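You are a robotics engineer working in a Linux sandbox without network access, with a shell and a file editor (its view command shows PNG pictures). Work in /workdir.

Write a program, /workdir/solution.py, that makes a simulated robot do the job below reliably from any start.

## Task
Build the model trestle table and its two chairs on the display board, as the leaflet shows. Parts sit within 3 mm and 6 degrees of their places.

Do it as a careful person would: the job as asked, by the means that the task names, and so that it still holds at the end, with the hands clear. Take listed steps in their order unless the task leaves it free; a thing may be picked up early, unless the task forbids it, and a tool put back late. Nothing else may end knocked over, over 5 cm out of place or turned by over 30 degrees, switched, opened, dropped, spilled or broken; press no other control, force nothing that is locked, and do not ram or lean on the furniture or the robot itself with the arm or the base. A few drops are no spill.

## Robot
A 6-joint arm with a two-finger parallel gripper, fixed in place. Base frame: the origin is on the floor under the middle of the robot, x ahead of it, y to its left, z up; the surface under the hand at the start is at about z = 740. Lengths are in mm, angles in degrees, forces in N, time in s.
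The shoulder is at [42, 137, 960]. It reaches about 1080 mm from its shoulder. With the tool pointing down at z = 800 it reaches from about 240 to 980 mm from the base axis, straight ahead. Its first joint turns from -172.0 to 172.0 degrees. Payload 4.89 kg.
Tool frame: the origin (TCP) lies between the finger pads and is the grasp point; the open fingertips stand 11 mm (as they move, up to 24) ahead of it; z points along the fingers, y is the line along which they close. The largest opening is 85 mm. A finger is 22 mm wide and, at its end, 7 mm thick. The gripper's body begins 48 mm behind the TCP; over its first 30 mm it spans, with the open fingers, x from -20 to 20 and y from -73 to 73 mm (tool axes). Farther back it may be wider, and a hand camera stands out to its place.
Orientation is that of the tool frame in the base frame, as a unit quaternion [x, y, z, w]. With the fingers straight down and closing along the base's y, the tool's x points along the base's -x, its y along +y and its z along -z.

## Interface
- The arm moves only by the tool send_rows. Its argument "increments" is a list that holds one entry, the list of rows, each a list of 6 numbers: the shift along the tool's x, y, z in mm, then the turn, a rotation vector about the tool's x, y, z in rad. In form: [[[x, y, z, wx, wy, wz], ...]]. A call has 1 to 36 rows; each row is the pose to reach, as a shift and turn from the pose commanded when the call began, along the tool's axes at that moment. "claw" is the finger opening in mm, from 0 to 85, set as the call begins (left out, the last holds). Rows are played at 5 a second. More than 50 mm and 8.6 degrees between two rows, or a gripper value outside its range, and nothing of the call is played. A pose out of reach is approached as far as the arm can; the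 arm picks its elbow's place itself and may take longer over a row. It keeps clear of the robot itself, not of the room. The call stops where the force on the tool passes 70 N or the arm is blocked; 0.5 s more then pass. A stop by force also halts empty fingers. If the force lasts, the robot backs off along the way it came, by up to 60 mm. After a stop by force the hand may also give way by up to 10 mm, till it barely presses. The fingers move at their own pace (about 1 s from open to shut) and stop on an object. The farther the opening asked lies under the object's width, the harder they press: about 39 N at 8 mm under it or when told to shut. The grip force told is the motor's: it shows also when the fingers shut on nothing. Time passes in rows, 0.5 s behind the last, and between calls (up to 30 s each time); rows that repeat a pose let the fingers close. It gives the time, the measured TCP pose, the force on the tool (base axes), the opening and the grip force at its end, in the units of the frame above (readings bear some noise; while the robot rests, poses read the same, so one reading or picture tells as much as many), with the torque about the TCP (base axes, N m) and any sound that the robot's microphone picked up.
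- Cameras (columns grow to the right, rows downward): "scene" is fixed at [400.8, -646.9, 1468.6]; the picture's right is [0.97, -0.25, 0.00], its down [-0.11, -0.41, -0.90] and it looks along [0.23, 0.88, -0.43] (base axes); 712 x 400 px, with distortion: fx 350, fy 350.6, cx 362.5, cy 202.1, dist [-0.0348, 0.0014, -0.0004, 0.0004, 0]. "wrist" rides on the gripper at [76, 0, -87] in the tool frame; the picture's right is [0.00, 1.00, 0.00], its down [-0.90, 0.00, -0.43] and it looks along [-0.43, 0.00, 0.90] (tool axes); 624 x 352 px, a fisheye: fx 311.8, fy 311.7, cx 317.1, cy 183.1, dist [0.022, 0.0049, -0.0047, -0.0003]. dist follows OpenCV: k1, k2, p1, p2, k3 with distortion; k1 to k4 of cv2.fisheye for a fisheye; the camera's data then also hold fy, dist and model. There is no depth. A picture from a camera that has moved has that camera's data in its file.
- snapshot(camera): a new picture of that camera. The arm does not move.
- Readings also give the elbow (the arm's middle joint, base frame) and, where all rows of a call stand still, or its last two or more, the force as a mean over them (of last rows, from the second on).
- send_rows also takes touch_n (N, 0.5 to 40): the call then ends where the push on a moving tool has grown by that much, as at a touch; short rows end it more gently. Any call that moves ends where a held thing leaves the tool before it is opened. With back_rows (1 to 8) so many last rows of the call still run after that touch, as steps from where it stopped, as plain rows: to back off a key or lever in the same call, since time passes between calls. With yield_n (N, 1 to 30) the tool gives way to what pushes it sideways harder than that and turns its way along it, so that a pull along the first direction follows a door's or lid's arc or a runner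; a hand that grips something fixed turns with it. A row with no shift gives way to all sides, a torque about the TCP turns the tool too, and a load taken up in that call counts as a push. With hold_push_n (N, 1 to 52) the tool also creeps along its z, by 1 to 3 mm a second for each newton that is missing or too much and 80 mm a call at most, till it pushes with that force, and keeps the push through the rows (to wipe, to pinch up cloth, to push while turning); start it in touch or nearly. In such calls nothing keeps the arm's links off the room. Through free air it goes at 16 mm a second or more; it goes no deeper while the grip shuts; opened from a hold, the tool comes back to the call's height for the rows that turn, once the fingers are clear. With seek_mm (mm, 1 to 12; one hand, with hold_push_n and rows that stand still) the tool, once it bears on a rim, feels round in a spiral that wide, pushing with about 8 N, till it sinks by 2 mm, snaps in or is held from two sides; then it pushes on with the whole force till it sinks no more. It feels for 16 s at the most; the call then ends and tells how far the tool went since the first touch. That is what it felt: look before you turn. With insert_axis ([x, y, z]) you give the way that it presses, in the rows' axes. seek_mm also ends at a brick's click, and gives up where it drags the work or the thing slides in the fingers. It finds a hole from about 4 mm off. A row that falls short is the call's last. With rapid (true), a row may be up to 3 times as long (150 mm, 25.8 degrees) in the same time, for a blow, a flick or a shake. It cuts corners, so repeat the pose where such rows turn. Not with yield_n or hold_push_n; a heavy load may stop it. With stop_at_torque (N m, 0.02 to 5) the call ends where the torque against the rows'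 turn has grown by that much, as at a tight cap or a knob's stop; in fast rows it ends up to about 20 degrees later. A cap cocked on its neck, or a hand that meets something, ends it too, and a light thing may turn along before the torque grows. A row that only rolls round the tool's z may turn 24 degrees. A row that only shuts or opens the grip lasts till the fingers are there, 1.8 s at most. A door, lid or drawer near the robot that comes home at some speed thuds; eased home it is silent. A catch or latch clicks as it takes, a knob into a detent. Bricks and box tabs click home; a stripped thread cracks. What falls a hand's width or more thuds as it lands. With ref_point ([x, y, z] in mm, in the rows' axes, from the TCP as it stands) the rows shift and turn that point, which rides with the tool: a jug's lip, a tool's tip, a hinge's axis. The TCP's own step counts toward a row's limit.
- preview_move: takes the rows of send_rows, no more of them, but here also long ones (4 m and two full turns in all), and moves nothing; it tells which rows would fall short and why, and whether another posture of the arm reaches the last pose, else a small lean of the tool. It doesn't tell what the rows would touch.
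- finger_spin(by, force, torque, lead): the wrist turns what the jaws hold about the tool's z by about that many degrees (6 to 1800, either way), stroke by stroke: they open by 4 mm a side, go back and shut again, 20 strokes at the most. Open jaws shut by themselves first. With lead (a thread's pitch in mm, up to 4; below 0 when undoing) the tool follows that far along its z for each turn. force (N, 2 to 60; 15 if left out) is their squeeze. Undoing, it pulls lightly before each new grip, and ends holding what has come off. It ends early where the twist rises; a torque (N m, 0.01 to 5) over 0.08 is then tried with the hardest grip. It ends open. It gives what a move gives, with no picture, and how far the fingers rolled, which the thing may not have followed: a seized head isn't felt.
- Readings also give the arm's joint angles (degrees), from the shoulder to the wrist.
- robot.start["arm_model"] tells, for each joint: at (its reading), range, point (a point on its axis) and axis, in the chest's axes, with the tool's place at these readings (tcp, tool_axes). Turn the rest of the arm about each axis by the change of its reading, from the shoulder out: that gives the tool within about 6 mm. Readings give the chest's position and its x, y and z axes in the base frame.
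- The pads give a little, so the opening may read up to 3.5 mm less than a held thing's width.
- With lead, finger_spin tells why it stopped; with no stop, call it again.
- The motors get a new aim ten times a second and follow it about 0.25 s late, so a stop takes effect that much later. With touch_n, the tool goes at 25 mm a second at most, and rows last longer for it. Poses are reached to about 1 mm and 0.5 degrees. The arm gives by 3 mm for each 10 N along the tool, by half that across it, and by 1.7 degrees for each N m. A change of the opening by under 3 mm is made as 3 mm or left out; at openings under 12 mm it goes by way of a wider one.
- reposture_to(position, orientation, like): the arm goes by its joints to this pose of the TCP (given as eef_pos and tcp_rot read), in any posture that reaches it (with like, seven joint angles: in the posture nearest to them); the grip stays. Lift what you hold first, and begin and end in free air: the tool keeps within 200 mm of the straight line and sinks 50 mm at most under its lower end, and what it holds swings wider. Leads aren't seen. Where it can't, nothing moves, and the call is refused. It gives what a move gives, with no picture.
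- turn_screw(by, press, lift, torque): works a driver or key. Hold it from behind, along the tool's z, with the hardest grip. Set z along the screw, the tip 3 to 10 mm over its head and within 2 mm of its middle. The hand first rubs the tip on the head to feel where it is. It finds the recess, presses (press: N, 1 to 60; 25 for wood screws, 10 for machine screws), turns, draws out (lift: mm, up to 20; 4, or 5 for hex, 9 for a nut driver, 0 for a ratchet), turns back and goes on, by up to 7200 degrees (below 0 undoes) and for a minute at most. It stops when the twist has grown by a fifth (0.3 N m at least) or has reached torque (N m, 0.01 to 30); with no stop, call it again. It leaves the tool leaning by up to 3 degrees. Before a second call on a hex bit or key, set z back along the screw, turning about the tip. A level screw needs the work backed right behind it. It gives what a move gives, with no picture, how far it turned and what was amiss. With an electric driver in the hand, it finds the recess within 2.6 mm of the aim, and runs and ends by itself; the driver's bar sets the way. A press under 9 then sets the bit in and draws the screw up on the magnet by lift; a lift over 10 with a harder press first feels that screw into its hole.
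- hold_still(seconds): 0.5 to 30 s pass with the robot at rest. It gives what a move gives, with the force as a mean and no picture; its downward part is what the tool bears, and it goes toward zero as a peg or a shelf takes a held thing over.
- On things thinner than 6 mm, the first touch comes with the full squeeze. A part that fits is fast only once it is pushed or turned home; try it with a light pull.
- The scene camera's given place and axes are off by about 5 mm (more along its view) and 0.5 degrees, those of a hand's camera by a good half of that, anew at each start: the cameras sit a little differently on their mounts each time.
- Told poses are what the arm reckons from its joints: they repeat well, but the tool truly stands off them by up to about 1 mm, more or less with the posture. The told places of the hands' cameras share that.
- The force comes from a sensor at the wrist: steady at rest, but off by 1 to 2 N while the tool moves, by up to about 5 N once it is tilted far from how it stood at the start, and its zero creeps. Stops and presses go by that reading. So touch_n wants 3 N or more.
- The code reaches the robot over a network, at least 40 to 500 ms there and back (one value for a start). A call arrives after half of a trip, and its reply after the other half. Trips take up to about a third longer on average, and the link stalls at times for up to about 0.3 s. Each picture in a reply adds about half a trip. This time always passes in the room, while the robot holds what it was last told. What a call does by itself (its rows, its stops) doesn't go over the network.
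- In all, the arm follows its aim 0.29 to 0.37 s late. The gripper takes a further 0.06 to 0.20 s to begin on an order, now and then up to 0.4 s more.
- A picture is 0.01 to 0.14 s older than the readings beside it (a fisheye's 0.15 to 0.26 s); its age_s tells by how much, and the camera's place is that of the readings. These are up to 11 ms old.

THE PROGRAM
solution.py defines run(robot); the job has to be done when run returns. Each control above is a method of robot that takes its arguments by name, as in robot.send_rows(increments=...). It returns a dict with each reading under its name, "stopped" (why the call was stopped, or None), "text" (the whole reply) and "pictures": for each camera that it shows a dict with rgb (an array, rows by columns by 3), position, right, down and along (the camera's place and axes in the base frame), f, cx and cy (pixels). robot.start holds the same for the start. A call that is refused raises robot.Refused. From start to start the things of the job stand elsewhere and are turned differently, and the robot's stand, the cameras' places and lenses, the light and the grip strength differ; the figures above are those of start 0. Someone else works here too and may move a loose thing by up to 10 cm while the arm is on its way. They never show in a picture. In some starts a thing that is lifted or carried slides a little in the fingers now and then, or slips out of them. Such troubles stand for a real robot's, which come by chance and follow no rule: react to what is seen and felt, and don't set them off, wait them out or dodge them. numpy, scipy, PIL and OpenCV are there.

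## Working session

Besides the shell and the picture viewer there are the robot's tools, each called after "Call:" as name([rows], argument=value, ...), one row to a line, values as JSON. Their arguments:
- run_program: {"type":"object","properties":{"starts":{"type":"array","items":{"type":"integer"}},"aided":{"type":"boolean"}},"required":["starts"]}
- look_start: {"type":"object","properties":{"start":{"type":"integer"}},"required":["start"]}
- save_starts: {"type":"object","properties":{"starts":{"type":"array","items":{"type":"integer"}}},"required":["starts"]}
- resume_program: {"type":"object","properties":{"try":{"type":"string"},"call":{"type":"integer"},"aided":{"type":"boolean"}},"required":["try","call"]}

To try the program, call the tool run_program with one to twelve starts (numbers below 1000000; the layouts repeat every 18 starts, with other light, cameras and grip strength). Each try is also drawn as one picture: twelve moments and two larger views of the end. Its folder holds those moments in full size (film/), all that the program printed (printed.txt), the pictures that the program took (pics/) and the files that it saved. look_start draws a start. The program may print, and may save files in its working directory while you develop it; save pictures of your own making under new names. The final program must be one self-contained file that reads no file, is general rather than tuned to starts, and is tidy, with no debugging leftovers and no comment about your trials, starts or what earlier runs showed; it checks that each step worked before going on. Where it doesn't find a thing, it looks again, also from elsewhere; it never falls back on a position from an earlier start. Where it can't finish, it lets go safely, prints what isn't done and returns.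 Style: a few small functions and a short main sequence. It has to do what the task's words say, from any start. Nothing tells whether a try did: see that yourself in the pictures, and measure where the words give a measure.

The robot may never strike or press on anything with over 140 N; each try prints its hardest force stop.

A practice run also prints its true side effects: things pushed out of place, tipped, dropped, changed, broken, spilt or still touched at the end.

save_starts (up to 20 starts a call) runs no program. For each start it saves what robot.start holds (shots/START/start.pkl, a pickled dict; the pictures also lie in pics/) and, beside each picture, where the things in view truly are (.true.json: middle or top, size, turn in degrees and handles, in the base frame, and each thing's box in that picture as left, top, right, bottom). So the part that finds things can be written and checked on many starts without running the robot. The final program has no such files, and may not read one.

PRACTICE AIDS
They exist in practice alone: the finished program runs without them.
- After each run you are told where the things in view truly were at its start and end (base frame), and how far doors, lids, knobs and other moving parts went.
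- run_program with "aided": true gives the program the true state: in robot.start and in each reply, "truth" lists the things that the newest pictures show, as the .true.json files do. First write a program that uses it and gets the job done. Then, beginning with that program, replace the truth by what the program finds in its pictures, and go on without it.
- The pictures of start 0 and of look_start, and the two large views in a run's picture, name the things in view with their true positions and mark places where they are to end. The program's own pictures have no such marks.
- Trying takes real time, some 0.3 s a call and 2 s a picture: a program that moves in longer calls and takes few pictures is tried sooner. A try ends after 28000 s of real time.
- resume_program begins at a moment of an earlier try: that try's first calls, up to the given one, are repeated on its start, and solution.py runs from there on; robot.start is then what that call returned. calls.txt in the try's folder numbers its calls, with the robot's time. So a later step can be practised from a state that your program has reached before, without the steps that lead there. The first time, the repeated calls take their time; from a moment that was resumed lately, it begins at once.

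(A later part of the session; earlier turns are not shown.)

```bash
cd /workdir && cat src/60_board.py src/65_scene.py src/67_stray.py
```

```text
# ---------------------------------------------------------------- the board, and the camera's true mounting

def board_guesses(view):
    """Poses of blue patches about as large as the board."""
    low, cell = view.eye[:2] - 600, 3
    points = grid(low, low + 1200, cell, BENCH_Z + DECK)
    rgb = cv2.GaussianBlur(view.sample(view.rgb, points), (0, 0), 1)
    blue = view.sees(points) & (rgb[..., 2] > 0.74 * rgb[..., 0]) & (rgb[..., 1] > 40)
    blue = cv2.morphologyEx(np.uint8(blue), cv2.MORPH_CLOSE, np.ones((9, 9)))
    blue = cv2.morphologyEx(blue, cv2.MORPH_OPEN, np.ones((5, 5)))
    for outline in cv2.findContours(blue, cv2.RETR_EXTERNAL, cv2.CHAIN_APPROX_SIMPLE)[0]:
        centre, sides, angle = cv2.minAreaRect(outline)
        if abs(max(sides) * cell - 290) < 45 and abs(min(sides) * cell - 220) < 45:
            place = shift(*low + np.array(centre) * cell, BENCH_Z)
            yield from (place @ turn(Z, angle + 90 * (sides[0] < sides[1]) + flip) for flip in (0, 180))


def spot_board(view):
    fits = [refine(BOARD, guess, [view], (15, 15, 8, 1, 1, 5), reaches=(16, 8, 3)) for guess in board_guesses(view)]
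    pose, quality = max(fits, key=lambda fit: fit[1], default=(None, 0))
    return pose if quality > 0.3 else None


def find_board(arm):
    """Look over the bench, ever farther to the sides, till the board shows."""
    ahead = bearing(arm.pose[:3, 3])
    for swing in (0, 20, 40, 60, -20, -40, -60, 80, -80):
        for radius in (620, 480, 760):
            point = apply(turn(Z, ahead + swing), [radius, 0, 0]) + [*SHOULDER[:2], BENCH_Z]
            arm.travel(vantage(point, ahead + swing, 520), BENCH_Z + 350, 85)
            board = spot_board(arm.look())
            if board is not None:
                return board
    raise Trouble('the display board was not found')


def calibrate(camera, board, views, reaches):
    """Fit the board's pose together with the camera's error on its mount."""
    values = np.r_[untwist(camera.correction), np.zeros(6)]
    slack = np.array([5, 5, 5, 0.01, 0.01, 0.01, 10, 10, 5, 0.002, 0.002, 0.1])
    for reach in reaches:
        edges = [Edges(view, BOARD, board @ twist(values[6:]), [], reach) for view in views]
        values = solve(edges, lambda v: [inv(view.told @ twist(v[:6])) @ board @ twist(v[6:]) for view in views],
                       values, slack, np.geomspace(0.6 * reach, 0.25 * reach, 4))
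        camera.correction = twist(values[:6])
    return board @ twist(values[6:])


def circle_board(arm, board):
    """Pictures of the board from several sides."""
    views, centre = [], apply(board, [0, 0, DECK])
    for swing, lean, distance in ((0, -20, 330), (-80, -25, 270), (-60, 20, 270), (0, 25, 270), (60, 20, 270),
                                  (80, -25, 270), (0, -5, 230)):
        arm.travel(vantage(centre, bearing(centre) + swing, distance, lean), BENCH_Z + 120)
        views.append(arm.look())
    return views


def survey(arm, board, aside=0.0):
    """Overlapping pictures of the bench all round the board."""
    views = []
    for y, xs in ((-170, (-350, -130, 90, 290, 480)), (130, (480, 290, 90, -130, -330))):
        for x in xs:
            arm.travel(vantage(apply(board, [x + aside, y - abs(aside), 0]), heading(board[:3, 1]), 400), BENCH_Z + 230)
            views.append(arm.look())
    return views


# ---------------------------------------------------------------- the bench and what lies on it

PITCH = 2.5
PLAN = grid((-720, -440), (720, 440), PITCH)    # the bench's plane round the board, in the board's frame


@dataclass(eq=False)
class Part:
    kind: str
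    pose: np.ndarray
    score: float = 0.0
    built: bool = False

    @property
    def shape(self):
        return SHAPES[self.kind]

    @property
    def middle(self):
        return apply(self.pose, self.shape.middle)

    @property
    def toppled(self):
        return tilt(self.pose) > 30


def mosaic(views, points, image_of):
    """The median, over the views that see them, of an image's values at a grid of points."""
    layers = [np.ma.array(values, mask=np.broadcast_to(~view.sees(points).T, values.T.shape).T)
              for view in views for values in [view.sample(image_of(view), points)]]
    return np.ma.median(np.ma.stack(layers), 0).filled(np.nan)


def longest_run(flags):
    """The first and last index of the longest run of true flags."""
    gaps = np.r_[-1, np.flatnonzero(~flags), len(flags)]
    k = np.diff(gaps).argmax()
    return gaps[k] + 1, gaps[k + 1] - 1


def redness(hues):
    """Above zero for the kit's wood and leather; the hues are counted from the bench's."""
    return hues @ [1, 0.3] - 0.055


class Scene:
    """The board, the bench's outline, the leaflet and its steps, the parts, and what else the fingers have met."""

    def __init__(self, board, views, steps):
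        self.board, self.steps, self.parts, self.fixtures, self.bumps = board, steps, [], [(BOARD, board)], []
        hues = mosaic(views, apply(board, PLAN), lambda view: view.hues)
        beside = (abs(PLAN[..., :2]) < [450, 220]).all(2) & (hues[..., 1] < -0.2)
        views[0].camera.tint = np.median(hues[beside], 0)
        hues -= views[0].camera.tint
        front, back = longest_run((redness(hues) > 0).mean(1) < 0.6)
        left, right = longest_run((abs(hues[front:back]) < [0.05, 0.09]).all(2).mean(0) > 0.08)
        self.low, self.high = PLAN[front, left + 8, :2], PLAN[back, right - 9, :2]
        on_bench = ((PLAN[..., :2] > self.low + 8) & (PLAN[..., :2] < self.high - 8)).all(2)
        self.add_leaflet(on_bench & (hues[..., 1] > 0.22) & (abs(PLAN[..., :2]) > BOARD.high[:2] + 20).any(2))

    def add_leaflet(self, white):
        """It stands behind the board and leans back from its lower edge."""
        white = cv2.morphologyEx(np.uint8(white), cv2.MORPH_OPEN, np.ones((5, 5)))
        labels = cv2.connectedComponents(white)[1]
        sizes = np.bincount(labels.ravel(), white.ravel())
        if sizes.max() > 1500:
            points = PLAN[labels == sizes.argmax()]
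            left, right = (points[np.argmin(points @ [0.45 * side, 1, 0])] for side in (1, -1))
            self.fixtures.append((LEAFLET, self.board @ shift(*(left + right) / 2) @ turn(Z, heading(right - left))))

    def bodies(self, *without):
        return self.fixtures + [(part.shape, part.pose) for part in self.parts if part not in without]

    def loose(self, kind=None):
        return [part for part in self.parts if not part.built and kind in (None, part.kind)]

    def lacking(self):
        """The kinds of which not all parts are known."""
        return [kind for kind, count in COUNTS.items() if sum(part.kind == kind for part in self.parts) < count]

    def wood(self, view):
        """For each pixel 1 where it shows a part, -1 where it doesn't, and 0 where colour can't tell."""
        if view.wood is None:
            frame = grid(self.low, self.high + 1, 4)
            outline = np.vstack([frame[0], frame[:, -1], frame[-1, ::-1], frame[::-1, 0]])
            known = cv2.fillPoly(0 * view.clear, [np.int32(view.pixels(apply(self.board, outline)))], 1) & view.clear
            known &= 1 - view.cover([apply(pose, shape.corners[[0, 1, 2, 3, -4, -3, -2, -1]])
                                     for shape, pose in self.fixtures if shape is LEAFLET])
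            hues = view.hues - view.camera.tint
            glare = (hues[..., 1] > 0.15) & (redness(hues) < 0.02) & (view.cover([apply(self.board, BOARD.rings[0])]) == 0)
            view.wood = np.float32(np.tanh(redness(hues) / 0.025) * known * ~glare)
        return view.wood


# ---------------------------------------------------------------- finding parts

VOXEL = 3.0


def interior(kind):
    """Random points in the wood of a part."""
    shape = SHAPES[kind]
    points = np.random.default_rng(0).uniform(shape.low, shape.high, (1000, 3))
    return points[shape.distance(points)[:, shape.tones == WOOD].min(1) < -0.5]


def probes(kind, pose):
    """Forty points in the wood of a part at this pose, then forty in the air beside them."""
    random, inside = np.random.default_rng(0), apply(pose, interior(kind)[:40])
    points = inside[random.integers(40, size=1500)] + random.uniform(-20, 20, (1500, 3)) * [1, 1, 0]
    corners = apply(pose, SHAPES[kind].corners)
    distance = np.maximum(corners.min(0) - points, points - corners.max(0))[:, :2].max(1)
    return np.vstack([inside, points[(distance > 4.5) & (distance < 9)][:40]])


def resting(kind, rotation, level=0.0):
    """The pose of a part turned so, with its middle over the origin and its lowest corner at this level."""
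    shape = SHAPES[kind]
    return shift(*-apply(rotation, shape.middle)[:2], level - apply(rotation, shape.corners)[:, 2].min()) @ rotation


def occupancy(scene, views, low, high):
    """Voxels over a rectangle of the bench: toward 1 where all views show wood, toward -1 where any doesn't."""
    volume, masks = [], []
    for view in views:
        size = 2 * int(7 * view.focal[0] / (view.eye[2] - BENCH_Z)) + 1
        disc = cv2.getStructuringElement(cv2.MORPH_ELLIPSE, (size, size))
        sure = np.float32(cv2.blur(scene.wood(view), (3, 3)) > 0.5)
        whole = cv2.morphologyEx(cv2.dilate(sure, np.ones((3, 3))), cv2.MORPH_CLOSE, disc)
        masks.append(np.where(scene.wood(view), 0.6 * sure + 1.4 * whole - 1, 0))
    for z in np.arange(0, 84, VOXEL):
        points = apply(scene.board, grid(low, high, VOXEL, z))
        values = np.array([view.sample(mask, points) for view, mask in zip(views, masks)])
        volume.append(np.clip(np.minimum(values, 2 * values).sum(0) / ((values != 0).sum(0) + 0.1), -1, 1))
    return np.float32(volume)


def guesses(scene, views, low, high, kinds):
    """Parts, in each way that they can lie, where their wood fills occupied voxels and has free ones round it."""
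    volume = occupancy(scene, views, low, high)
    _, rows, columns = volume.shape
    occupied = [np.flatnonzero(layer > 0) for layer in volume]
    for kind in kinds:
        for (rotation, oddness), level in product(RESTS[kind], LEVELS[kind]):
            rest = resting(kind, rotation, level)
            points = probes(kind, rest)
            best, yaws = np.zeros((2, rows * columns), np.float32)
            for yaw in np.linspace(0, 180, int(np.hypot(*points.T[:2]).max() * 0.6), endpoint=False):
                cells = np.int32(np.round(apply(turn(Z, yaw), points) / VOXEL))
                offsets = cells @ [1, columns, rows * columns]
                places = occupied[cells[0, 2]] - cells[0, :2] @ [1, columns]
                places = places[(places >= 0) & (places < best.size)]
                places = places[volume.take(places[:, None] + offsets[1:9], mode='clip').sum(1) > 0]
                values = volume.take(places[:, None] + offsets, mode='clip').reshape(-1, 2, 40)
                scores = (values.sum(2) / (0.75 * (values != 0).sum(2) + 10)) @ [1, -1]
                better = scores > best[places]
                best[places[better]], yaws[places[better]] = scores[better], yaw
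            peaks = best == cv2.dilate(best.reshape(rows, columns), np.ones((9, 9))).ravel()
            for place in np.flatnonzero(peaks & (best > 1.0)):
                spot = shift(*low + VOXEL * np.array([place % columns, place // columns]))
                yield Part(kind, scene.board @ spot @ turn(Z, yaws[place]) @ rest, best[place] - oddness)


def likeness(scene, part, views, others):
    """The area (mm2) of unexplained wood, holes and pale pegs that the part accounts for, and its whole area."""
    gain, area, pitch = 0.0, 0.0, 2.5 if part.kind == 'plank' else 1.4
    for view in views:
        sight = unit(part.middle - view.eye)
        across = unit(np.cross(part.pose[:3, 0] + 1e-6, sight))
        axes = np.array([np.cross(sight, across), across, sight])
        corners = (apply(part.pose, part.shape.corners) - view.eye) @ axes.T
        distance = corners[:, 2].mean()
        corners *= distance / corners[:, 2:]
        rays = unit(grid(corners.min(0), corners.max(0), pitch, distance).reshape(-1, 3) @ axes)
        depth, tone, _ = cast([(part.shape, part.pose)], view.eye, rays)
        rays, depth, tone = (a[tone != BENCH] for a in (rays, depth, tone))
        other_depth, other_tone, _ = cast(others, view.eye, rays)
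        wood, grey = (view.sample(image, view.eye + rays) for image in (scene.wood(view), view.grey))
        shown = (depth < other_depth) & (wood != 0)
        if (shown & (tone == WOOD)).any():
            darkness = np.log((np.median(grey[shown & (tone == WOOD)]) + 5) / (grey + 5))
            wood = np.where(other_tone == WOOD, np.minimum(wood, 0.2), wood)
            peg, hole = np.maximum(wood, 0) * (-12 * darkness.clip(-0.4, 0) - 1), 8 * darkness.clip(0, 0.8) - 2.2
            worth = np.select([tone == PALE, tone == HOLE], [peg, hole], wood)
            gain, area = gain + worth[shown].sum(), area + shown.sum()
    return np.array([gain, area]) * pitch ** 2 / len(views)


def nearest_views(views, point, count=4):
    return sorted((view for view in views if view.sees(point)), key=lambda view: np.linalg.norm(view.eye - point))[:count]


def nearby(bodies, part, reach=70):
    """The bodies that come so close to the part."""
    span = np.linalg.norm(part.shape.high - part.shape.middle) + reach
    return [(shape, pose) for shape, pose in bodies if box_distance(shape, pose, part.middle) < span]


def box_distance(shape, pose, points):
    local = apply(inv(pose), points)
    return np.maximum(shape.low - local, local - shape.high).max(-1)


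def best_fit(scene, rivals, views, others, least=0.25, sharp=0.33):
    """Of several readings of one thing the one that the pictures bear out best, fitted; None if none does."""
    others, fits, tried = nearby(others, rivals[0]), [], []
    gains = np.array([likeness(scene, part, views, others)[0] for part in rivals])
    for rival in [rivals[k] for k in np.argsort(-gains) if gains[k] > max(200 * least, 0.25 * gains.max())]:
        if len(tried) == 7 or tried.count(rival.kind) == 2:
            continue
        tried.append(rival.kind)
        pose, quality = refine(rival.shape, rival.pose, views, (4, 4, 4, 4, 6, 6), others, (6, 3))
        for flip in [np.eye(4)] + LOOKALIKES.get(rival.kind, []) * int(quality > 0.25):
            if rival.kind in BARS and tilt(pose @ flip) > 150:
                continue
            twin = Part(rival.kind, *refine(rival.shape, pose @ flip, views, (2, 2, 2, 4, 4, 4), others, (4, 3)))
            gain, area = likeness(scene, twin, views, others)
            print('     ', twin.kind, round(tilt(twin.pose)), round(rival.score, 2), round(gain), round(area), round(twin.score, 2)) if DEBUG else 0  #DBG
            sunk = apply(twin.pose, twin.shape.corners)[:, 2].min() < BENCH_Z - 10
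            if gain > least * max(600, area) and twin.score > sharp and not sunk:
                fits.append((gain * twin.score, twin))
    return max(fits, key=lambda fit: fit[0], default=(0, None))[1]


def detect(scene, views, low, high, kinds, others):
    """The parts that the views show within a rectangle of the bench, apart from the others that are known."""
    pool, found = sorted(guesses(scene, views, low, high, kinds), key=lambda part: -part.score), []
    middles = np.array([part.middle for part in pool]).reshape(-1, 3)
    covers = np.array([covered(part.shape, part.pose, middles) for part in pool])
    left = np.ones(len(pool), bool)
    for shape, pose in others:
        left &= ~covered(shape, pose, middles) | (shape is BOARD)
    while left.any():
        lead = left.argmax()
        rivals = [pool[k] for k in np.flatnonzero(left & (covers[lead] | covers[:, lead]))]
        rivals = [part for k, part in enumerate(rivals) if sum(part.kind == ahead.kind for ahead in rivals[:k]) < 3]
        near = nearest_views(views, middles[lead])
        part = best_fit(scene, rivals, near, others + [(part.shape, part.pose) for part in found]) if near else None
        print('  ->', part and (part.kind, part.middle.round())) if DEBUG else 0  #DBG
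        found += [part] if part else []
        left &= ~(covered(part.shape, part.pose, middles) if part else covers[lead])
        left[lead] = False
    return found


def covered(shape, pose, points):
    """Which points lie in, over or under a body's box."""
    return box_distance(shape, pose, points * [1, 1, 0] + apply(pose, shape.middle) * Z) < 5


def settled(scene, part, views):
    """The part's pose, squared up with the bench, the board or a rack if it lies there as good as flat."""
    heights, rests = apply(part.pose, part.shape.corners)[:, 2], []
    levels = (DECK,) if covered(BOARD, scene.board, part.middle) else LEVELS[part.kind]
    for (rotation, _), level in product(RESTS[part.kind], levels):
        yaw = heading((part.pose @ inv(rotation))[:3, 0])
        rests.append(shift(*part.middle[:2], BENCH_Z) @ turn(Z, yaw) @ resting(part.kind, rotation, level))
    misses = [abs(apply(rest, part.shape.corners)[:, 2] - heights).max() for rest in rests]
    dbg('settle', min(misses), tilt(part.pose), heights.min() - BENCH_Z)  #DBG
    if min(misses) > 5:
        return part.pose
    others = nearby(scene.bodies(part), part)
    return refine(part.shape, rests[np.argmin(misses)], views, (2, 2, 0.01, 0.01, 0.01, 3), others, (4, 3))[0]


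def offset(shape, a, b):
    """How far a shape's corners lie apart, at most, between two poses."""
    return np.linalg.norm(apply(a - b, shape.corners), axis=1).max()


def close(shape, goal, pose, proud):
    """Whether a pose is as good as the goal, if it may stand so much higher or lower."""
    pose = shift(z=np.clip(goal[2, 3] - pose[2, 3], -proud, proud)) @ pose
    distance, angle = gap(goal, pose)
    return distance < 2.6 and angle < 4.5 + 1.3 * proud and offset(shape, goal, pose) < 4 + proud / 2


def track(scene, part, views, least=0.1):
    """Fit a loose part anew; tells whether it is still there."""
    fit = best_fit(scene, [part], views, scene.bodies(part), least, np.clip(0.8 * part.score, 0.25, 0.33))
    if fit:
        part.pose, part.score = fit.pose, fit.score
        part.pose = settled(scene, part, views)
    return bool(fit)


def complete(scene, views, low, high):
    """Add the parts that are missing from the scene, as far as the views show them within a rectangle."""
    for _ in range(2):
        found = detect(scene, views, low, high, scene.lacking(), scene.bodies())
        for part in sorted(found, key=lambda part: -part.score):
            scene.parts += [part] * (part.kind in scene.lacking())
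        if all(part in scene.parts for part in found) or not scene.lacking():
            break


# ---------------------------------------------------------------- parts that have fallen and lie anyhow

def unexplained(scene, view):
    """Like Scene.wood, but wood that the known parts account for counts for little."""
    known = view.cover([apply(part.pose, corners) for part in scene.parts for corners in part.shape.rings])
    return scene.wood(view) * np.where(scene.wood(view) < 0, 1.5, 1 - 0.85 * cv2.dilate(known, np.ones((3, 3)))).astype(np.float32)


def stray_wood(scene, views, low, high):
    """Points over a rectangle of the bench at which the views agree on wood that no known part accounts for."""
    masks, found = [unexplained(scene, view) for view in views], []
    for z in np.arange(2, 140, 4):
        points = apply(scene.board, grid(low, high, VOXEL, z))
        values = np.array([view.sample(mask, points) for view, mask in zip(views, masks)])
        found.append(points[(values.min(0) > -0.2) & ((values > 0.5).sum(0) >= np.maximum(2, (values != 0).sum(0) / 2))])
    return np.vstack(found)


def tumbled(scene, views, spots, kind, count=4000):
    """Poses of any tilt in which a part covers the stray wood; many random ones are jostled, and the best kept."""
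    random, shape, masks = np.random.default_rng(0), SHAPES[kind], [unexplained(scene, view) for view in views]
    points, size = interior(kind)[:80] - shape.middle, shape.high - shape.low
    turns = Rotation.random(count, random)
    places = random.choice(spots, count) - turns.apply(random.choice(points, count))

    def worth(places, turns, blur):
        cloud, total = places[:, None] + points @ turns.inv().as_matrix(), 0
        for view, mask in zip(views, masks):
            area = abs(turns.inv().apply(unit(places - view.eye))) @ (size.prod() / size)
            total += view.sample(cv2.GaussianBlur(mask, (0, 0), blur), cloud).mean(1) * area ** 0.5
        return total - np.maximum(0, BENCH_Z - cloud[..., 2].min(1)) * 5

    for stride in np.geomspace(8, 1, 6):
        scores = worth(places, turns, 0.5 + stride / 4)
        for _ in range(16):
            new_places = places + random.normal(size=places.shape) * stride * 0.6
            new_turns = turns * Rotation.from_rotvec(random.normal(size=places.shape) * stride * 2 / (size.sum() - size))
            new_scores = worth(new_places, new_turns, 0.5 + stride / 4)
            better = new_scores > scores
            places[better], turns[better], scores[better] = new_places[better], new_turns[better], new_scores[better]
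        keep = np.argsort(-scores)[:len(scores) // 2]
        places, turns = places[keep], turns[keep]
    starts, poses = list(zip(places, turns.as_rotvec())), []
    if kind == 'frame':     # its outline is nearly a cube's
        starts[:0] = [(places[0], rotation) for rotation in (turns[0] * Rotation.create_group('O')).as_rotvec()]
    for place, rotation in starts:
        pose = twist(np.r_[place, rotation])
        pose = pose @ turn(X, 180 * (kind in TWO_FACED and tilt(pose) > 90)) @ shift(*-shape.middle)
        poses += [pose] * all(offset(shape, pose, other) > 10 for other in poses)
    return poses[:44 if kind == 'frame' else 20]


def fallen(scene, views, spots):
    """The lacking part that accounts best for these spots of stray wood."""
    fits = []
    for rough in (Part(kind, pose) for kind in scene.lacking() for pose in tumbled(scene, views, spots, kind)):
        others = nearby(scene.bodies(), rough)
        part = Part(rough.kind, *refine(rough.shape, rough.pose, views, (8, 8, 8, 10, 10, 10), others, (10, 6, 3)))
        fits.append((part.score * likeness(scene, part, views, others)[0], part))
    return max(fits, key=lambda fit: fit[0])[1]


def heaps(spots):
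    """The spots in groups, the densest first, each with its centre."""
    while len(spots) > 15:
        tries = spots[::1 + len(spots) // 500]
        near = np.linalg.norm(tries[:, None] - spots, axis=2)
        densest = (near < 20).sum(1).argmax()
        yield tries[densest], spots[near[densest] < 70]
        spots = spots[near[densest] >= 70]
```

```bash
cd /workdir && cat src/70_plan.py src/80_hands.py src/90_main.py
```

```text
# ---------------------------------------------------------------- choosing a grip

STANDOFF = 40.0         # how far back from a grip the hand stops to look
RELEASE = 7.0           # how much wider than a part the fingers open to let it go


class Relief:
    """How high things stand on the bench, on a 1 mm grid, widened by several safety margins."""
    MARGINS = (2, 4, 9, 20)
    LOW, SIZE = np.array([-900, -600]), np.array([1800, 1200])

    def __init__(self, scene, bodies):
        self.to_grid = shift(*-self.LOW) @ inv(scene.board)
        top = np.full(self.SIZE[::-1], 300, np.float32)
        for beyond, height in ((130, 70), (50, 0)):
            (left, _), (right, back) = np.int32([scene.low - self.LOW - beyond, scene.high - self.LOW + beyond])
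            top[:back - beyond, max(left, 0):right] = height
        solids = [apply(self.to_grid @ pose, corners) for shape, pose in bodies for corners in shape.rings]
        for corners in sorted(solids, key=lambda corners: corners[:, 2].max()):
            cv2.fillConvexPoly(top, cv2.convexHull(np.int32(16 * corners[:, :2])), max(0.0, corners[:, 2].max()), shift=4)
        self.layers = np.array([cv2.dilate(top, np.ones((2 * margin - 1,) * 2)) for margin in self.MARGINS])

    def rise(self, pose, points, margin):
        """How far the points must be raised to be clear; margin is an index, for all of them or for each."""
        points = apply(self.to_grid @ pose, points)
        x, y = np.clip(np.int32(points[:, :2] + 0.5), 0, self.SIZE - 1).T
        return (self.layers[margin, y, x] - points[:, 2] + 3 * (margin > 0)).max()

    def clears(self, tool, points=np.zeros((0, 3))):
        """Whether the arm, and these points of the tool frame, are well clear of everything."""
        return self.rise(np.eye(4), np.vstack([forearm(tool), apply(tool, points)]), 3) < -12


@lru_cache(maxsize=None)
def sweep(shut, opening):
    """Points of the hand as it comes in open and shuts, and the margin that each needs."""
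    points = np.vstack([hand_shape(shut).points] + [hand_shape(opening).points - back * Z for back in (0, 15, STANDOFF)])
    points = points[points[:, 2] > -260]
    return points, np.int32(points[:, 2] < -30) + (points[:, 2] < -75)


@dataclass
class Plan:
    grip: np.ndarray           # the tool in the part's frame, once the fingers are shut
    approach: np.ndarray       # the same before they shut; closing squares up a part that they meet askew
    width: float               # the part's width between the fingers
    span: float                # the room that it takes there before
    cost: float
    opening: float = 0.0
    goal: np.ndarray = None    # where the part goes
    short: float = 0.0         # how far above that the fingers have to let go


def grips(part, skews):
    """All the ways to take the part as it lies, whether or not there is room; one that has fallen over also by a corner."""
    asides, least, bonus = ((0, -7, 7), 25, 40) if part.toppled and part.kind not in BARS else ((0,), 45, 0)
    for axis, middle, size, cost in HANDLES[part.kind]:
        closing, size = np.eye(3)[axis], np.array(size)
        face = np.array(list(product(np.linspace(-0.45, 0.45, 10), repeat=3))) * size * (1 - closing)
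        for angle, skew in product(range(0, 360, 5), skews):
            ahead = apply(turn(closing, angle), Y if axis == 2 else -Z)
            if (part.pose[:3, :3] @ ahead)[2] > -0.5:
                continue
            across, extent = np.cross(closing, ahead), min(abs(ahead) @ size / 2, 16)
            askew = shift(*middle) @ turn(part.pose[2, :3], skew) @ shift(*-np.array(middle))
            span = (size[axis] + 30 * np.sin(np.radians(abs(skew)))) / np.cos(np.radians(skew))
            bites = np.arange(3 - extent, extent + 2.1 * (abs(ahead).max() < 0.99), 1.0 if extent < 7 else 2.0)
            for bite, aside in product(bites, asides):
                area = np.mean((abs(face @ across - aside) < 11) & (face @ ahead < bite)) * size.prod() / size[axis]
                for side in BOTH * int(area > least):
                    grip = shift(*middle + ahead * (bite - tip_reach(size[axis])) + across * aside)
                    grip[:3, :3] = np.transpose([side * across, side * closing, ahead])
                    yield Plan(grip, askew @ grip, size[axis], span, cost + 250 / (area + bonus) + abs(skew) / 4 + abs(aside) / 14)


def strain(tools, lift):
    """A cost for the arm's posture at these poses and so far above them; infinite out of reach."""
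    (low, roll), (high, _) = posture(tools), posture(shift(z=lift) @ tools)
    lean = np.degrees(np.arccos(np.clip(-tools[..., 2, 2], -1, 1)))
    cost = lean / 20 + (lean / 50) ** 2 + (roll / 130) ** 2 + np.maximum(0, low - 795) / 15
    return np.where((np.maximum(low, high) > 812) | (low < 300) | (abs(roll) > 150), np.inf, cost)


def upright(point, yaw):
    """The tool pointing straight down at this heading or the opposite one, whichever the arm finds easier."""
    return min((pointing(point, yaw + turned) for turned in (0, 180)), key=lambda tool: strain(tool, 20))


def room_to_take(part, plan, relief):
    """How wide the fingers can open for this grip, and a cost if that is tight; None if they don't fit."""
    tool = part.pose @ plan.approach
    for play in (14, 8) * int(relief.clears(tool)):
        opening = min(85, plan.span + play)
        points, margin = sweep(round(plan.width), round(opening))
        if relief.rise(tool, points, margin) < -1.2:
            return opening, (play < 14) + 0.7 * (relief.rise(tool, points, margin + 1) > 3)
    return None


def plan_move(part, goals, relief, spare=0.0, skews=(0,)):
    """The best grip for one of the goals (pose, cost), with the fingers stopping up to spare mm short; or None."""
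    plans, best = list(grips(part, skews)), None
    if not plans or not goals:
        return None
    costs = np.array([plan.cost for plan in plans]) + strain(part.pose @ np.array([plan.approach for plan in plans]), 20)
    tools = np.array([goal for goal, _ in goals]) @ np.array([plan.grip for plan in plans])[:, None]
    costs = costs[:, None] + strain(tools, SINK[part.kind] + 20) + [cost for _, cost in goals]
    room = lru_cache(maxsize=None)(lambda k: room_to_take(part, plans[k], relief))
    for cost, k, g in sorted((costs[k, g], k, g) for k in range(len(plans)) for g in np.argsort(costs[k])[:2]):
        if cost >= (best.cost if best else np.inf):
            break
        points, margin = sweep(round(plans[k].width), round(plans[k].span + RELEASE))
        short = max(0.0, relief.rise(tools[k, g], points, margin) + 1)
        if short <= spare and room(k) and relief.clears(tools[k, g]):
            cost += room(k)[1] + 0.15 * short + 0.5 * (relief.rise(tools[k, g], points, margin + 1) > 3 + short)
            if not best or cost < best.cost:
                best = replace(plans[k], cost=cost, opening=room(k)[0], goal=goals[g][0], short=short)
    return best


def surroundings(scene, part, *without, also=()):
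    """The relief of all but this part; a part that lies raised has its rack under and beside it."""
    corners = apply(inv(scene.board) @ part.pose, part.shape.corners)
    low, high = corners.min(0), corners.max(0)
    rack = Shape(block(*(low + high)[:2] / 2, 0, *(high - low)[:2] + 40, np.clip(low[2], 1, 12)), pitch=50)
    return Relief(scene, scene.bodies(part, *without) + scene.bumps + [(rack, scene.board)] * int(low[2] > 2) + list(also))


def plan_step(scene, part, *without):
    """The best move of a part to the next place for its kind; None if there is none."""
    step = next(step for step in scene.steps if step.kind == part.kind and not step.part)
    unsure = part.kind == 'frame' and part.toppled      # only from above can its back be told from its front
    goals = [(goal, 15 * unsure) for goal in step.goals(scene.board, step.cant)]
    return plan_move(part, goals, surroundings(scene, part, *without), 5 if step.cant else 0)


def effort(scene, part, *without, also=()):
    """What it costs to take a part at all."""
    plan = plan_move(part, [(part.pose, 0)], surroundings(scene, part, *without, also=also), np.inf)
    return plan.cost if plan else np.inf


def neighbours(scene, part, point):
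    """The other loose parts round a point, nearest first."""
    distances = {other: box_distance(other.shape, other.pose, point) for other in scene.loose() if other is not part}
    return sorted((other for other in distances if distances[other] < 150), key=distances.get)


def shut_in(scene, part, goal):
    """The loose parts that would be much harder to take once this part stands at its goal."""
    return [other for other in neighbours(scene, part, goal[:3, 3])
            if effort(scene, other, part, also=[(part.shape, goal)]) > effort(scene, other) + 4]


def in_the_way(scene, step):
    """The loose parts that lie on a step's place."""
    goal = step.goal(scene.board)
    return [part for part in scene.loose() if covered(SHAPES[step.kind], goal, apply(part.pose, part.shape.points)).any()]


# ---------------------------------------------------------------- free places on the bench

def clearance(scene, views):
    """For each point of the bench's plan, how far the bare bench reaches round it."""
    roughness = mosaic(views, apply(scene.board, PLAN), lambda view: view.roughness)
    inside = ((PLAN[..., :2] > scene.low) & (PLAN[..., :2] < scene.high)).all(2)
    bare = inside & (roughness < np.nanpercentile(roughness[inside], 25) + 0.08)
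    bare &= (abs(PLAN[..., :2]) > BOARD.high[:2] + 15).any(2)
    return cv2.distanceTransform(np.uint8(bare), cv2.DIST_L2, 5) * PITCH


def free_places(scene, kind, rotation, room):
    """For each heading the best bare place (pose, cost) for a part that is turned so."""
    spots, places = PLAN[::6, ::6][room[::6, ::6] > 15], []
    far = np.linalg.norm(apply(scene.board, spots)[:, :2] - SHOULDER[:2], axis=1)
    for yaw in range(0, 360, 30):
        rest = turn(Z, yaw) @ resting(kind, rotation)
        cells = np.int32((spots[:, None] + apply(rest, SHAPES[kind].points[::4]) - PLAN[0, 0]) / PITCH)
        free = room[cells[..., 1].clip(0, len(room) - 1), cells[..., 0].clip(0, room.shape[1] - 1)].min(1)
        costs = 40 / (free.clip(0, 50) + 5) + ((far - 600) / 200) ** 2 + np.where(free < 3, np.inf, 0)
        if len(costs) and np.isfinite(costs.min()):
            places.append((scene.board @ shift(*spots[costs.argmin()]) @ rest, costs.min()))
    return places


def plan_aside(scene, part, room, *without):
    """A move to a bare place from which the part is easy to build in, or at least lies nearer to upright."""
    def sequel(pose):
        plan = plan_step(scene, replace(part, pose=pose), part)
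        unsteady = part.kind == 'splat' and tilt(pose) < 45
        return (plan.cost if plan else 20 + tilt(pose) / 10) + 20 * unsteady

    choices = [[(pose, cost + sequel(pose)) for pose, cost in free_places(scene, part.kind, rotation, room)]
               for rotation, oddness in RESTS[part.kind] if not oddness or 45 < tilt(rotation) < min(tilt(part.pose) + 20, 100)]
    choices += [[(pose, cost + extra) for pose, cost in free_places(scene, part.kind, rotation, room)]
                for rotation, extra in TIPPED.get(part.kind, []) if tilt(part.pose) > 45]
    relief = surroundings(scene, part, *without)
    for skews in ((0,), (-24, -12, 12, 24)):
        plans = [plan for places in choices for plan in [plan_move(part, places, relief, 3, skews)] if plan]
        if plans:
            return min(plans, key=lambda plan: plan.cost)
    return None


# ---------------------------------------------------------------- the leaflet's steps

@dataclass(eq=False)
class Step:
    """One part's place: on the board or one earlier part, or else across two earlier parts."""
    kind: str
    offset: np.ndarray
    on: tuple = ()
    cant: float = 0.0       # it goes in rolled by so much, which lifts the inner finger off its neighbour
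    part: Part = None

    def goal(self, board):
        """The pose for the part, from where the parts under it truly stand."""
        poses = [(step.part.pose if step.part else step.goal(board)) @ self.offset for step in self.on] or [board @ self.offset]
        if len(poses) == 1:
            return shift(*poses[0][:3, 3]) @ turn(Z, heading(poses[0][:3, 0]))
        goal, length = (poses[0] + poses[1]) / 2, unit((poses[1] - poses[0])[:3, 3])
        width = unit(np.cross(goal[:3, 2], length))
        goal[:3, :3] = np.transpose([length, width, np.cross(length, width)])
        return goal

    def goals(self, board, cant):
        """The goal each way round that fits, rolled by cant."""
        return [self.goal(board) @ turn(X, cant) @ turn(Z, flip) for flip in ((0,) if self.kind == 'frame' else (0, 180))]

    def goal_near(self, board, pose, cant=0.0):
        """The goal that is turned the same way round as this pose."""
        return min(self.goals(board, cant), key=lambda goal: gap(goal, pose)[1])


def leaflet_steps():
    def each(kind, offset, under):
        return [Step(kind, offset, (step,)) for step in under]

    frames = [Step('frame', shift(58 * side, 74.8, DECK - 5)) for side in BOTH]
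    splats = each('splat', shift(0, 21.15, 49), frames)
    feet = [Step('foot', shift(78 * side, TABLE_Y, DECK) @ turn(Z, 90)) for side in BOTH]
    lowers = each('lower', shift(z=12), feet)
    uppers = each('upper', shift(z=38.8), lowers)
    bearers = each('bearer', shift(z=29.7), uppers)
    return (frames + each('seat', shift(0, -3.95, 53.5), frames) + splats + each('crest', shift(z=57.5), splats)
            + feet + lowers + [Step('stretcher', shift(z=29.8), tuple(lowers))] + uppers + bearers
            + [Step('plank', shift(46.2 * k, 0, 8.9), tuple(bearers), -8 * k) for k in (0, 1, -1)])


# ---------------------------------------------------------------- looking, taking and putting

FINGERTIP = Shape(block(0, 0, 0, 18, 6, 1))
TRIALS = ((0, 0), (0, 0), (1.3, 0), (-1.3, 0), (0, 1.2), (0, -1.2), (2.6, 0), (-2.6, 0))   # mm off the aim, to feel for a joint


class Worker:
    """The arm at the bench, with what it knows of the scene and what it holds."""

    def __init__(self, arm, scene):
        self.arm, self.scene, self.surveys = arm, scene, 0
        self.held = None                       # the part in the fingers
        self.grasp = self.first_grasp = None   # its pose in the tool frame, now and as it was gripped
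        self.bite, self.origin = 0.0, None     # its width between the fingers, and where it was taken from
        self.doubted = np.zeros(3)             # where a part last seemed to be gone; found there again, it is believed

    def load(self, opening):
        """Points of the hand and of what it holds, in the tool frame."""
        points = hand_shape(round(opening)).points
        return np.vstack([points, apply(self.grasp, self.held.shape.points)]) if self.held else points

    def go(self, goal, opening=None):
        """Travel to a pose, over everything that stands on the way; the fingers take the opening up there."""
< truncated lines 275-375 >
...art in (under.part for under in step.on):
            rock = 2.0 if part.kind == 'bearer' else 0.05
            pose, quality = refine(part.shape, part.pose, views, (0.3, 0.3, 0.05 + rock / 10, 0.05, rock, 0.4),
                                   scene.bodies(part), (4, 3), part.pose @ shift(z=-16 * rock))
            dbg('under', part.kind, tw(inv(part.pose) @ pose), quality, 'tilt', tilt(pose))  #DBG
            if quality > 0.35:
                part.pose = pose
        for plank in (other for other in scene.steps if other.kind == 'plank' and other.part):
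            plank.part.pose = plank.goal(scene.board)

    def aim(self, step, plan, margin=0.09, least=0.1):
        """Look, and tell the tool pose that puts the held part in its place; None if the part is lost."""
        view = self.look_at_board()
        if not self.holding() or self.measure_held(view, margin) < least:
            return None
        self.follow(step, [view])
        return inv(view.fix) @ step.goal_near(self.scene.board, plan.goal, step.cant) @ inv(self.grasp)

    def sits(self, step, part, views, proud=0.0):
        """Whether a part that was let go sits in its place, or in its joint no more than proud above it."""
        self.follow(step, views)
        goal, others = step.goal_near(self.scene.board, part.pose), self.scene.bodies(part)
        slack = np.array([0.7, 0.7, 0.7, 1, 1, 1]) * len(views)
        part.pose, quality = max((refine(part.shape, guess, views, slack, others, (6, 3)) for guess in (part.pose, goal)),
                                 key=lambda fit: fit[1])
        home, as_good = refine(part.shape, goal, views, (0.2, 0.2, 0.1, 0.2, 0.2, 0.2), others, (3,))
        dbg('verify', tw(inv(goal) @ part.pose), quality, 'offset', offset(part.shape, goal, part.pose), 'home', as_good, offset(part.shape, goal, home))  #DBG
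        if not close(part.shape, goal, part.pose, proud) and as_good > 0.85 * quality:
            part.pose = home
        if quality < 0.25 or not close(part.shape, goal, part.pose, proud):
            return False
        part.pose = shift(*part.pose[:2, 3], goal[2, 3]) @ turn(Z, heading(part.pose[:3, 0]))
        part.pose = part.pose @ inv(goal) @ step.goal(self.scene.board)
        return True

    # Handling

    def holding(self):
        return self.held is not None and self.arm.width > self.bite - 3.5

    def reach_in(self, part, plan):
        """Bring the open fingers round a part; tells whether it was still there and nothing was in the way."""
        arm, scene = self.arm, self.scene
        self.go(part.pose @ plan.approach @ shift(z=-STANDOFF), plan.opening)
        pose, quality = refine(part.shape, part.pose, [arm.look()], (1.5, 1.5, 0.1, 0.1, 0.1, 1.5), scene.bodies(part), (6, 3))
        dbg('pregrasp', tw(inv(part.pose) @ pose), quality)  #DBG
        if quality > 0.4 * part.score and gap(pose, part.pose)[0] < 3:
            part.pose = pose
        elif np.linalg.norm(part.middle - self.doubted) > 3:
            print(f'the {part.kind} is not between the fingers')
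            self.doubted = part.middle
            self.search(part)
            return False
        tool = part.pose @ plan.approach
        arm.move(tool, step=4, rest=1, touch_n=4)
        dbg('down', tw(inv(tool) @ arm.pose), arm.force, arm.stopped)  #DBG
        if gap(arm.pose, tool)[0] < 2.5:
            return True
        print(f'the fingers met something beside the {part.kind}')
        if arm.stopped:
            scene.bumps += [(FINGERTIP, arm.pose @ shift(0, side * (plan.opening / 2 + 4), tip_reach(plan.opening))) for side in BOTH]
        arm.move(tool @ shift(z=-STANDOFF), step=10)
        return False

    def take(self, part, plan):
        """Grip a part and lift it; tells whether it is in the fingers."""
        arm = self.arm
        if not self.reach_in(part, plan):
            return False
        arm.grip(max(0, plan.width - 10))
        dbg('grip', plan.width, arm.width, arm.reply['gripper_force'], arm.force)  #DBG
        error = untwist(inv(arm.pose) @ part.pose @ plan.approach)
        self.grasp = self.first_grasp = twist(error * [1, 0, 1, 0, 1, 0]) @ inv(plan.grip)
        self.held, self.bite, self.origin = part, plan.width, part.pose
        note('ref', self)  #DBG
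        if self.holding() and arm.width < plan.span + 3.5 and arm.move(withdrawn(arm.pose, arm.pose[2, 3] + 20), step=5):
            self.scene.bumps.clear()
            return True
        print(f'the {part.kind} was not gripped as planned')
        self.let_go(plan.opening - plan.width)
        self.search(part)
        return False

    def let_go(self, play=RELEASE):
        """Open the fingers so much wider than the part, and draw them back."""
        self.arm.grip(min(85, self.bite + play))
        self.held.pose, self.held = self.arm.pose @ self.grasp, None
        self.arm.move(withdrawn(self.arm.pose @ shift(z=-STANDOFF), 0), step=10, rest=2)

    def set_down(self, pose):
        """Stand the held part at a free place, or search for it if it has fallen from the fingers."""
        part, tool = self.held, pose @ inv(self.grasp)
        if self.holding() and self.go(shift(z=25) @ tool):
            self.arm.move(shift(z=-3) @ tool, step=2.5, rest=1, touch_n=4)
        lost = not self.holding()
        dbg('set down', tw(inv(tool) @ self.arm.pose), (self.arm.stopped or '')[:60], 'lost' if lost else '')  #DBG
        self.let_go()
        if lost:
            print(f'the {part.kind} has slipped from the fingers')
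            self.search(part)

    def put_back(self):
        self.set_down(self.origin)

    def lower(self, step, tool, short):
        """Lower the held part into its joint by touch; tells whether it went down all the way."""
        arm, sink, up = self.arm, SINK[step.kind], step.goal(self.scene.board)[:3, 2]
        end = shift(*up * (short - (1 if short else 2.5))) @ tool
        arm.move(shift(*up * (sink + 1.5)) @ tool, end, step=1.5, rest=1, touch_n=5)
        dbg('insert', 'err', tw(inv(tool) @ arm.pose), arm.force, arm.reply['ft_torque'], (arm.stopped or '')[11:40], arm.reply.get('sound'))  #DBG
        if self.holding() and short + 1.5 < arm.pose[2, 3] - tool[2, 3] < sink - 3:
            arm.move(end, step=1, rest=1, touch_n=12)
            dbg('harder', 'err', tw(inv(tool) @ arm.pose), arm.force, arm.reply['ft_torque'], (arm.stopped or '')[11:40], arm.reply.get('sound'))  #DBG
        return arm.pose[2, 3] - tool[2, 3] < short + 2

    def fit(self, step, plan):
        """Carry the held part over its place and work it into its joint; tells whether it is in."""
        arm, sink = self.arm, SINK[step.kind]
        if not self.go(shift(z=sink + 20) @ plan.goal @ inv(self.grasp)):
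            return False
        tool = self.aim(step, plan)
        for trial, (x, y) in enumerate(TRIALS):
            if tool is None or not arm.move(shift(z=max(0, tool[2, 3] + sink + 2 - arm.pose[2, 3])) @ arm.pose,
                                            shift(z=sink + 5) @ tool, step=5, rest=2):
                return False
            tool = self.aim(step, plan, 0.03 if trial == 1 else 0.09)
            if tool is not None and self.lower(step, shift(*x * np.cross(Z, tool[:3, 1]) + y * tool[:3, 1]) @ tool, plan.short):
                tool = self.aim(step, plan, 0.15, 0)
                dbg('in?', tool is not None and offset(self.held.shape, arm.pose @ self.grasp, shift(z=plan.short) @ tool @ self.grasp))  #DBG
                if tool is not None and offset(self.held.shape, arm.pose @ self.grasp, shift(z=plan.short) @ tool @ self.grasp) < 3.5:
                    return True
        return False

    def touch(self, point, yaw, opening, force):
        """Lower the fingertips to either side of a point; tells how far above it they meet something."""
        tool = upright(point + tip_reach(opening) * Z, yaw)
        self.go(shift(z=20) @ tool, opening)
        self.arm.move(shift(z=-4) @ tool, step=1, rest=1, touch_n=force)
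        height = self.arm.pose[2, 3] - tool[2, 3]
        dbg('pressed', tw(inv(tool) @ self.arm.pose), self.arm.width, (self.arm.stopped or '')[:18])  #DBG
        self.arm.move(withdrawn(tool, tool[2, 3] + STANDOFF), step=10)
        return height

    def landed(self, step, seat):
        """Feel whether a lost seat has dropped into its frame, where it hardly shows."""
        seat.pose = step.goal(self.scene.board)
        found = abs(self.touch(apply(seat.pose, seat.shape.high * Z), heading(seat.pose[:3, 1]), 20, 4)) < 2
        self.scene.parts += [seat] * int(found)
        return found

    def square(self, splat):
        """Close the fingers round the top of a chair's back, which tips it upright if it leans in its holes."""
        tool = upright(apply(splat.pose, [0, 0, 51 + tip_reach(9)]), heading(splat.pose[:3, 0]))
        self.go(shift(z=38) @ tool, 40)
        if self.arm.move(tool, step=4, rest=1, touch_n=4):
            self.arm.grip(9.5)
            dbg('squared', tw(inv(tool) @ self.arm.pose), self.arm.width, self.arm.force)  #DBG
            self.arm.grip(26)
        self.arm.move(withdrawn(tool, tool[2, 3] + STANDOFF), step=10)


# ---------------------------------------------------------------- the job

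def set_up(arm, steps):
    """Find the board, calibrate the camera on it, and find the parts; gives the worker for that scene."""
    board = find_board(arm)
    board = shift(*board[:2, 3], BENCH_Z) @ turn(Z, heading(board[:3, 0]))
    near = circle_board(arm, board)
    board = calibrate(arm.camera, board, near, (20, 10, 5, 3))
    wide = survey(arm, board)
    scene = Scene(calibrate(arm.camera, board, near + wide, (5, 3)), wide, steps)
    worker = Worker(arm, scene)
    worker.gather(wide, scene.low, scene.high)
    return worker


def choose(worker, kind):
    """The loose part of this kind that is easiest to build in; the whole bench is searched anew if none is known."""
    scene = worker.scene
    for _ in range(3):
        if scene.loose(kind):
            plans = {part: plan_step(scene, part) for part in scene.loose(kind)}
            return min(plans, key=lambda part: plans[part].cost if plans[part] else np.inf)
        views, scene.parts = worker.survey(), [part for part in scene.parts if part.built]
        worker.gather(views, scene.low, scene.high)
    raise Trouble(f'no {kind} was found')


def set_aside(worker, part):
    """Move a part to a better place or, if it can't be gripped, the neighbour that is in the way."""
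    scene = worker.scene
    room = clearance(scene, worker.survey())
    others = neighbours(scene, part, part.middle)
    blockers = (other for k, other in enumerate(others) if plan_aside(scene, part, room, *others[:k + 1]))
    for mover in chain([part], islice(blockers, 1)):
        if not worker.inspect(mover):
            return
        plan = plan_aside(scene, mover, room)
        if plan:
            dbg('aside', mover.kind, tw(plan.grip), plan.opening, plan.cost, 'to', apply(inv(scene.board), plan.goal[:3, 3]), tilt(plan.goal))  #DBG
            if worker.take(mover, plan):
                worker.set_down(plan.goal)
            return
    print(f'no way was found to move the {part.kind} aside')


def place(worker, step, part, plan):
    """Take a part, fit it and let it go; tells whether it then sits in its place."""
    dbg('plan', step.kind, tw(plan.grip), plan.width, plan.opening, plan.cost, plan.short)  #DBG
    if not worker.take(part, plan):
        return False
    if not worker.fit(step, plan):
        worker.put_back()
        return step.kind == 'seat' and 'seat' in worker.scene.lacking() and worker.landed(step, part)
    worker.let_go()
    return not step.cant and worker.sits(step, part, [worker.look_at_board()])


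def build(worker, step):
    """Do one step of the leaflet, with several attempts if need be; gives the part that it has built in."""
    scene, detours = worker.scene, 0
    if len(step.on) == 2:
        worker.follow(step, worker.views_of(Part(step.kind, step.goal(scene.board))))
    for _ in range(15):
        if step.kind == 'crest':
            worker.square(step.on[0].part)
        blocking = in_the_way(scene, step)
        part = next((part for part in blocking if part.kind == step.kind), None)
        if part and worker.sits(step, part, worker.views_of(part), 5 if step.cant else 0):
            return part
        part = part or choose(worker, step.kind)
        blocking = [other for other in blocking if other is not part]
        blocking += shut_in(scene, part, step.goal(scene.board)) if detours < 3 else []
        if blocking:
            detours += 1
            set_aside(worker, blocking[0])
        elif worker.inspect(part):
            plan = plan_step(scene, part)
            if plan is None or plan.cost > (6 if part.toppled else 10) + 5 * detours:
                detours += 1
                set_aside(worker, part)
            elif place(worker, step, part, plan):
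                return part
    raise Trouble(f'the {step.kind} could not be fitted')


def firm_up(worker):
    """Press the outer planks home over each bearer, one with each fingertip, and set the chairs' backs upright."""
    steps, board = worker.scene.steps, worker.scene.board
    for step in [step for step in steps if step.kind == 'bearer']:
        step.part.pose = step.goal(board)
        worker.touch(step.part.pose[:3, 3] + 2 * 8.9 * Z, heading(step.part.pose[:3, 1]), 85, 8)
    for step in [step for step in steps if step.kind == 'splat']:
        worker.square(step.part)


def review(worker, steps):
    """Look over the finished model; a topmost part that doesn't sit in its place counts as loose again."""
    for step in [step for step in steps if step.kind in ('seat', 'crest', 'plank')]:
        if not worker.sits(step, step.part, worker.views_of(step.part)):
            print(f'a {step.kind} is not in its place')
            step.part.built, step.part = False, None


def run(robot):
    arm, steps, worker = Arm(robot), leaflet_steps(), None
    try:
        #FINAL worker = set_up(arm, steps)
        worker = resume(arm, steps) or set_up(arm, steps)  #DBG
        for _ in range(3):
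            for step in [step for step in steps if not step.part]:
                checkpoint(worker, steps)  #DBG
                step.part = build(worker, step)
                step.part.built = True
            checkpoint(worker, steps)  #DBG
            firm_up(worker)
            review(worker, steps)
            if all(step.part for step in steps):
                break
    except (Trouble, robot.Refused) as trouble:
        print(f'stopped: {trouble}')
        if worker and worker.held:
            worker.put_back()
    arm.move(withdrawn(arm.pose, BENCH_Z + 300))
    flush()  #DBG
    missing = [step.kind for step in steps if not step.part]
    print('not built in: ' + ', '.join(missing) if missing else 'the table and both chairs are built')
```

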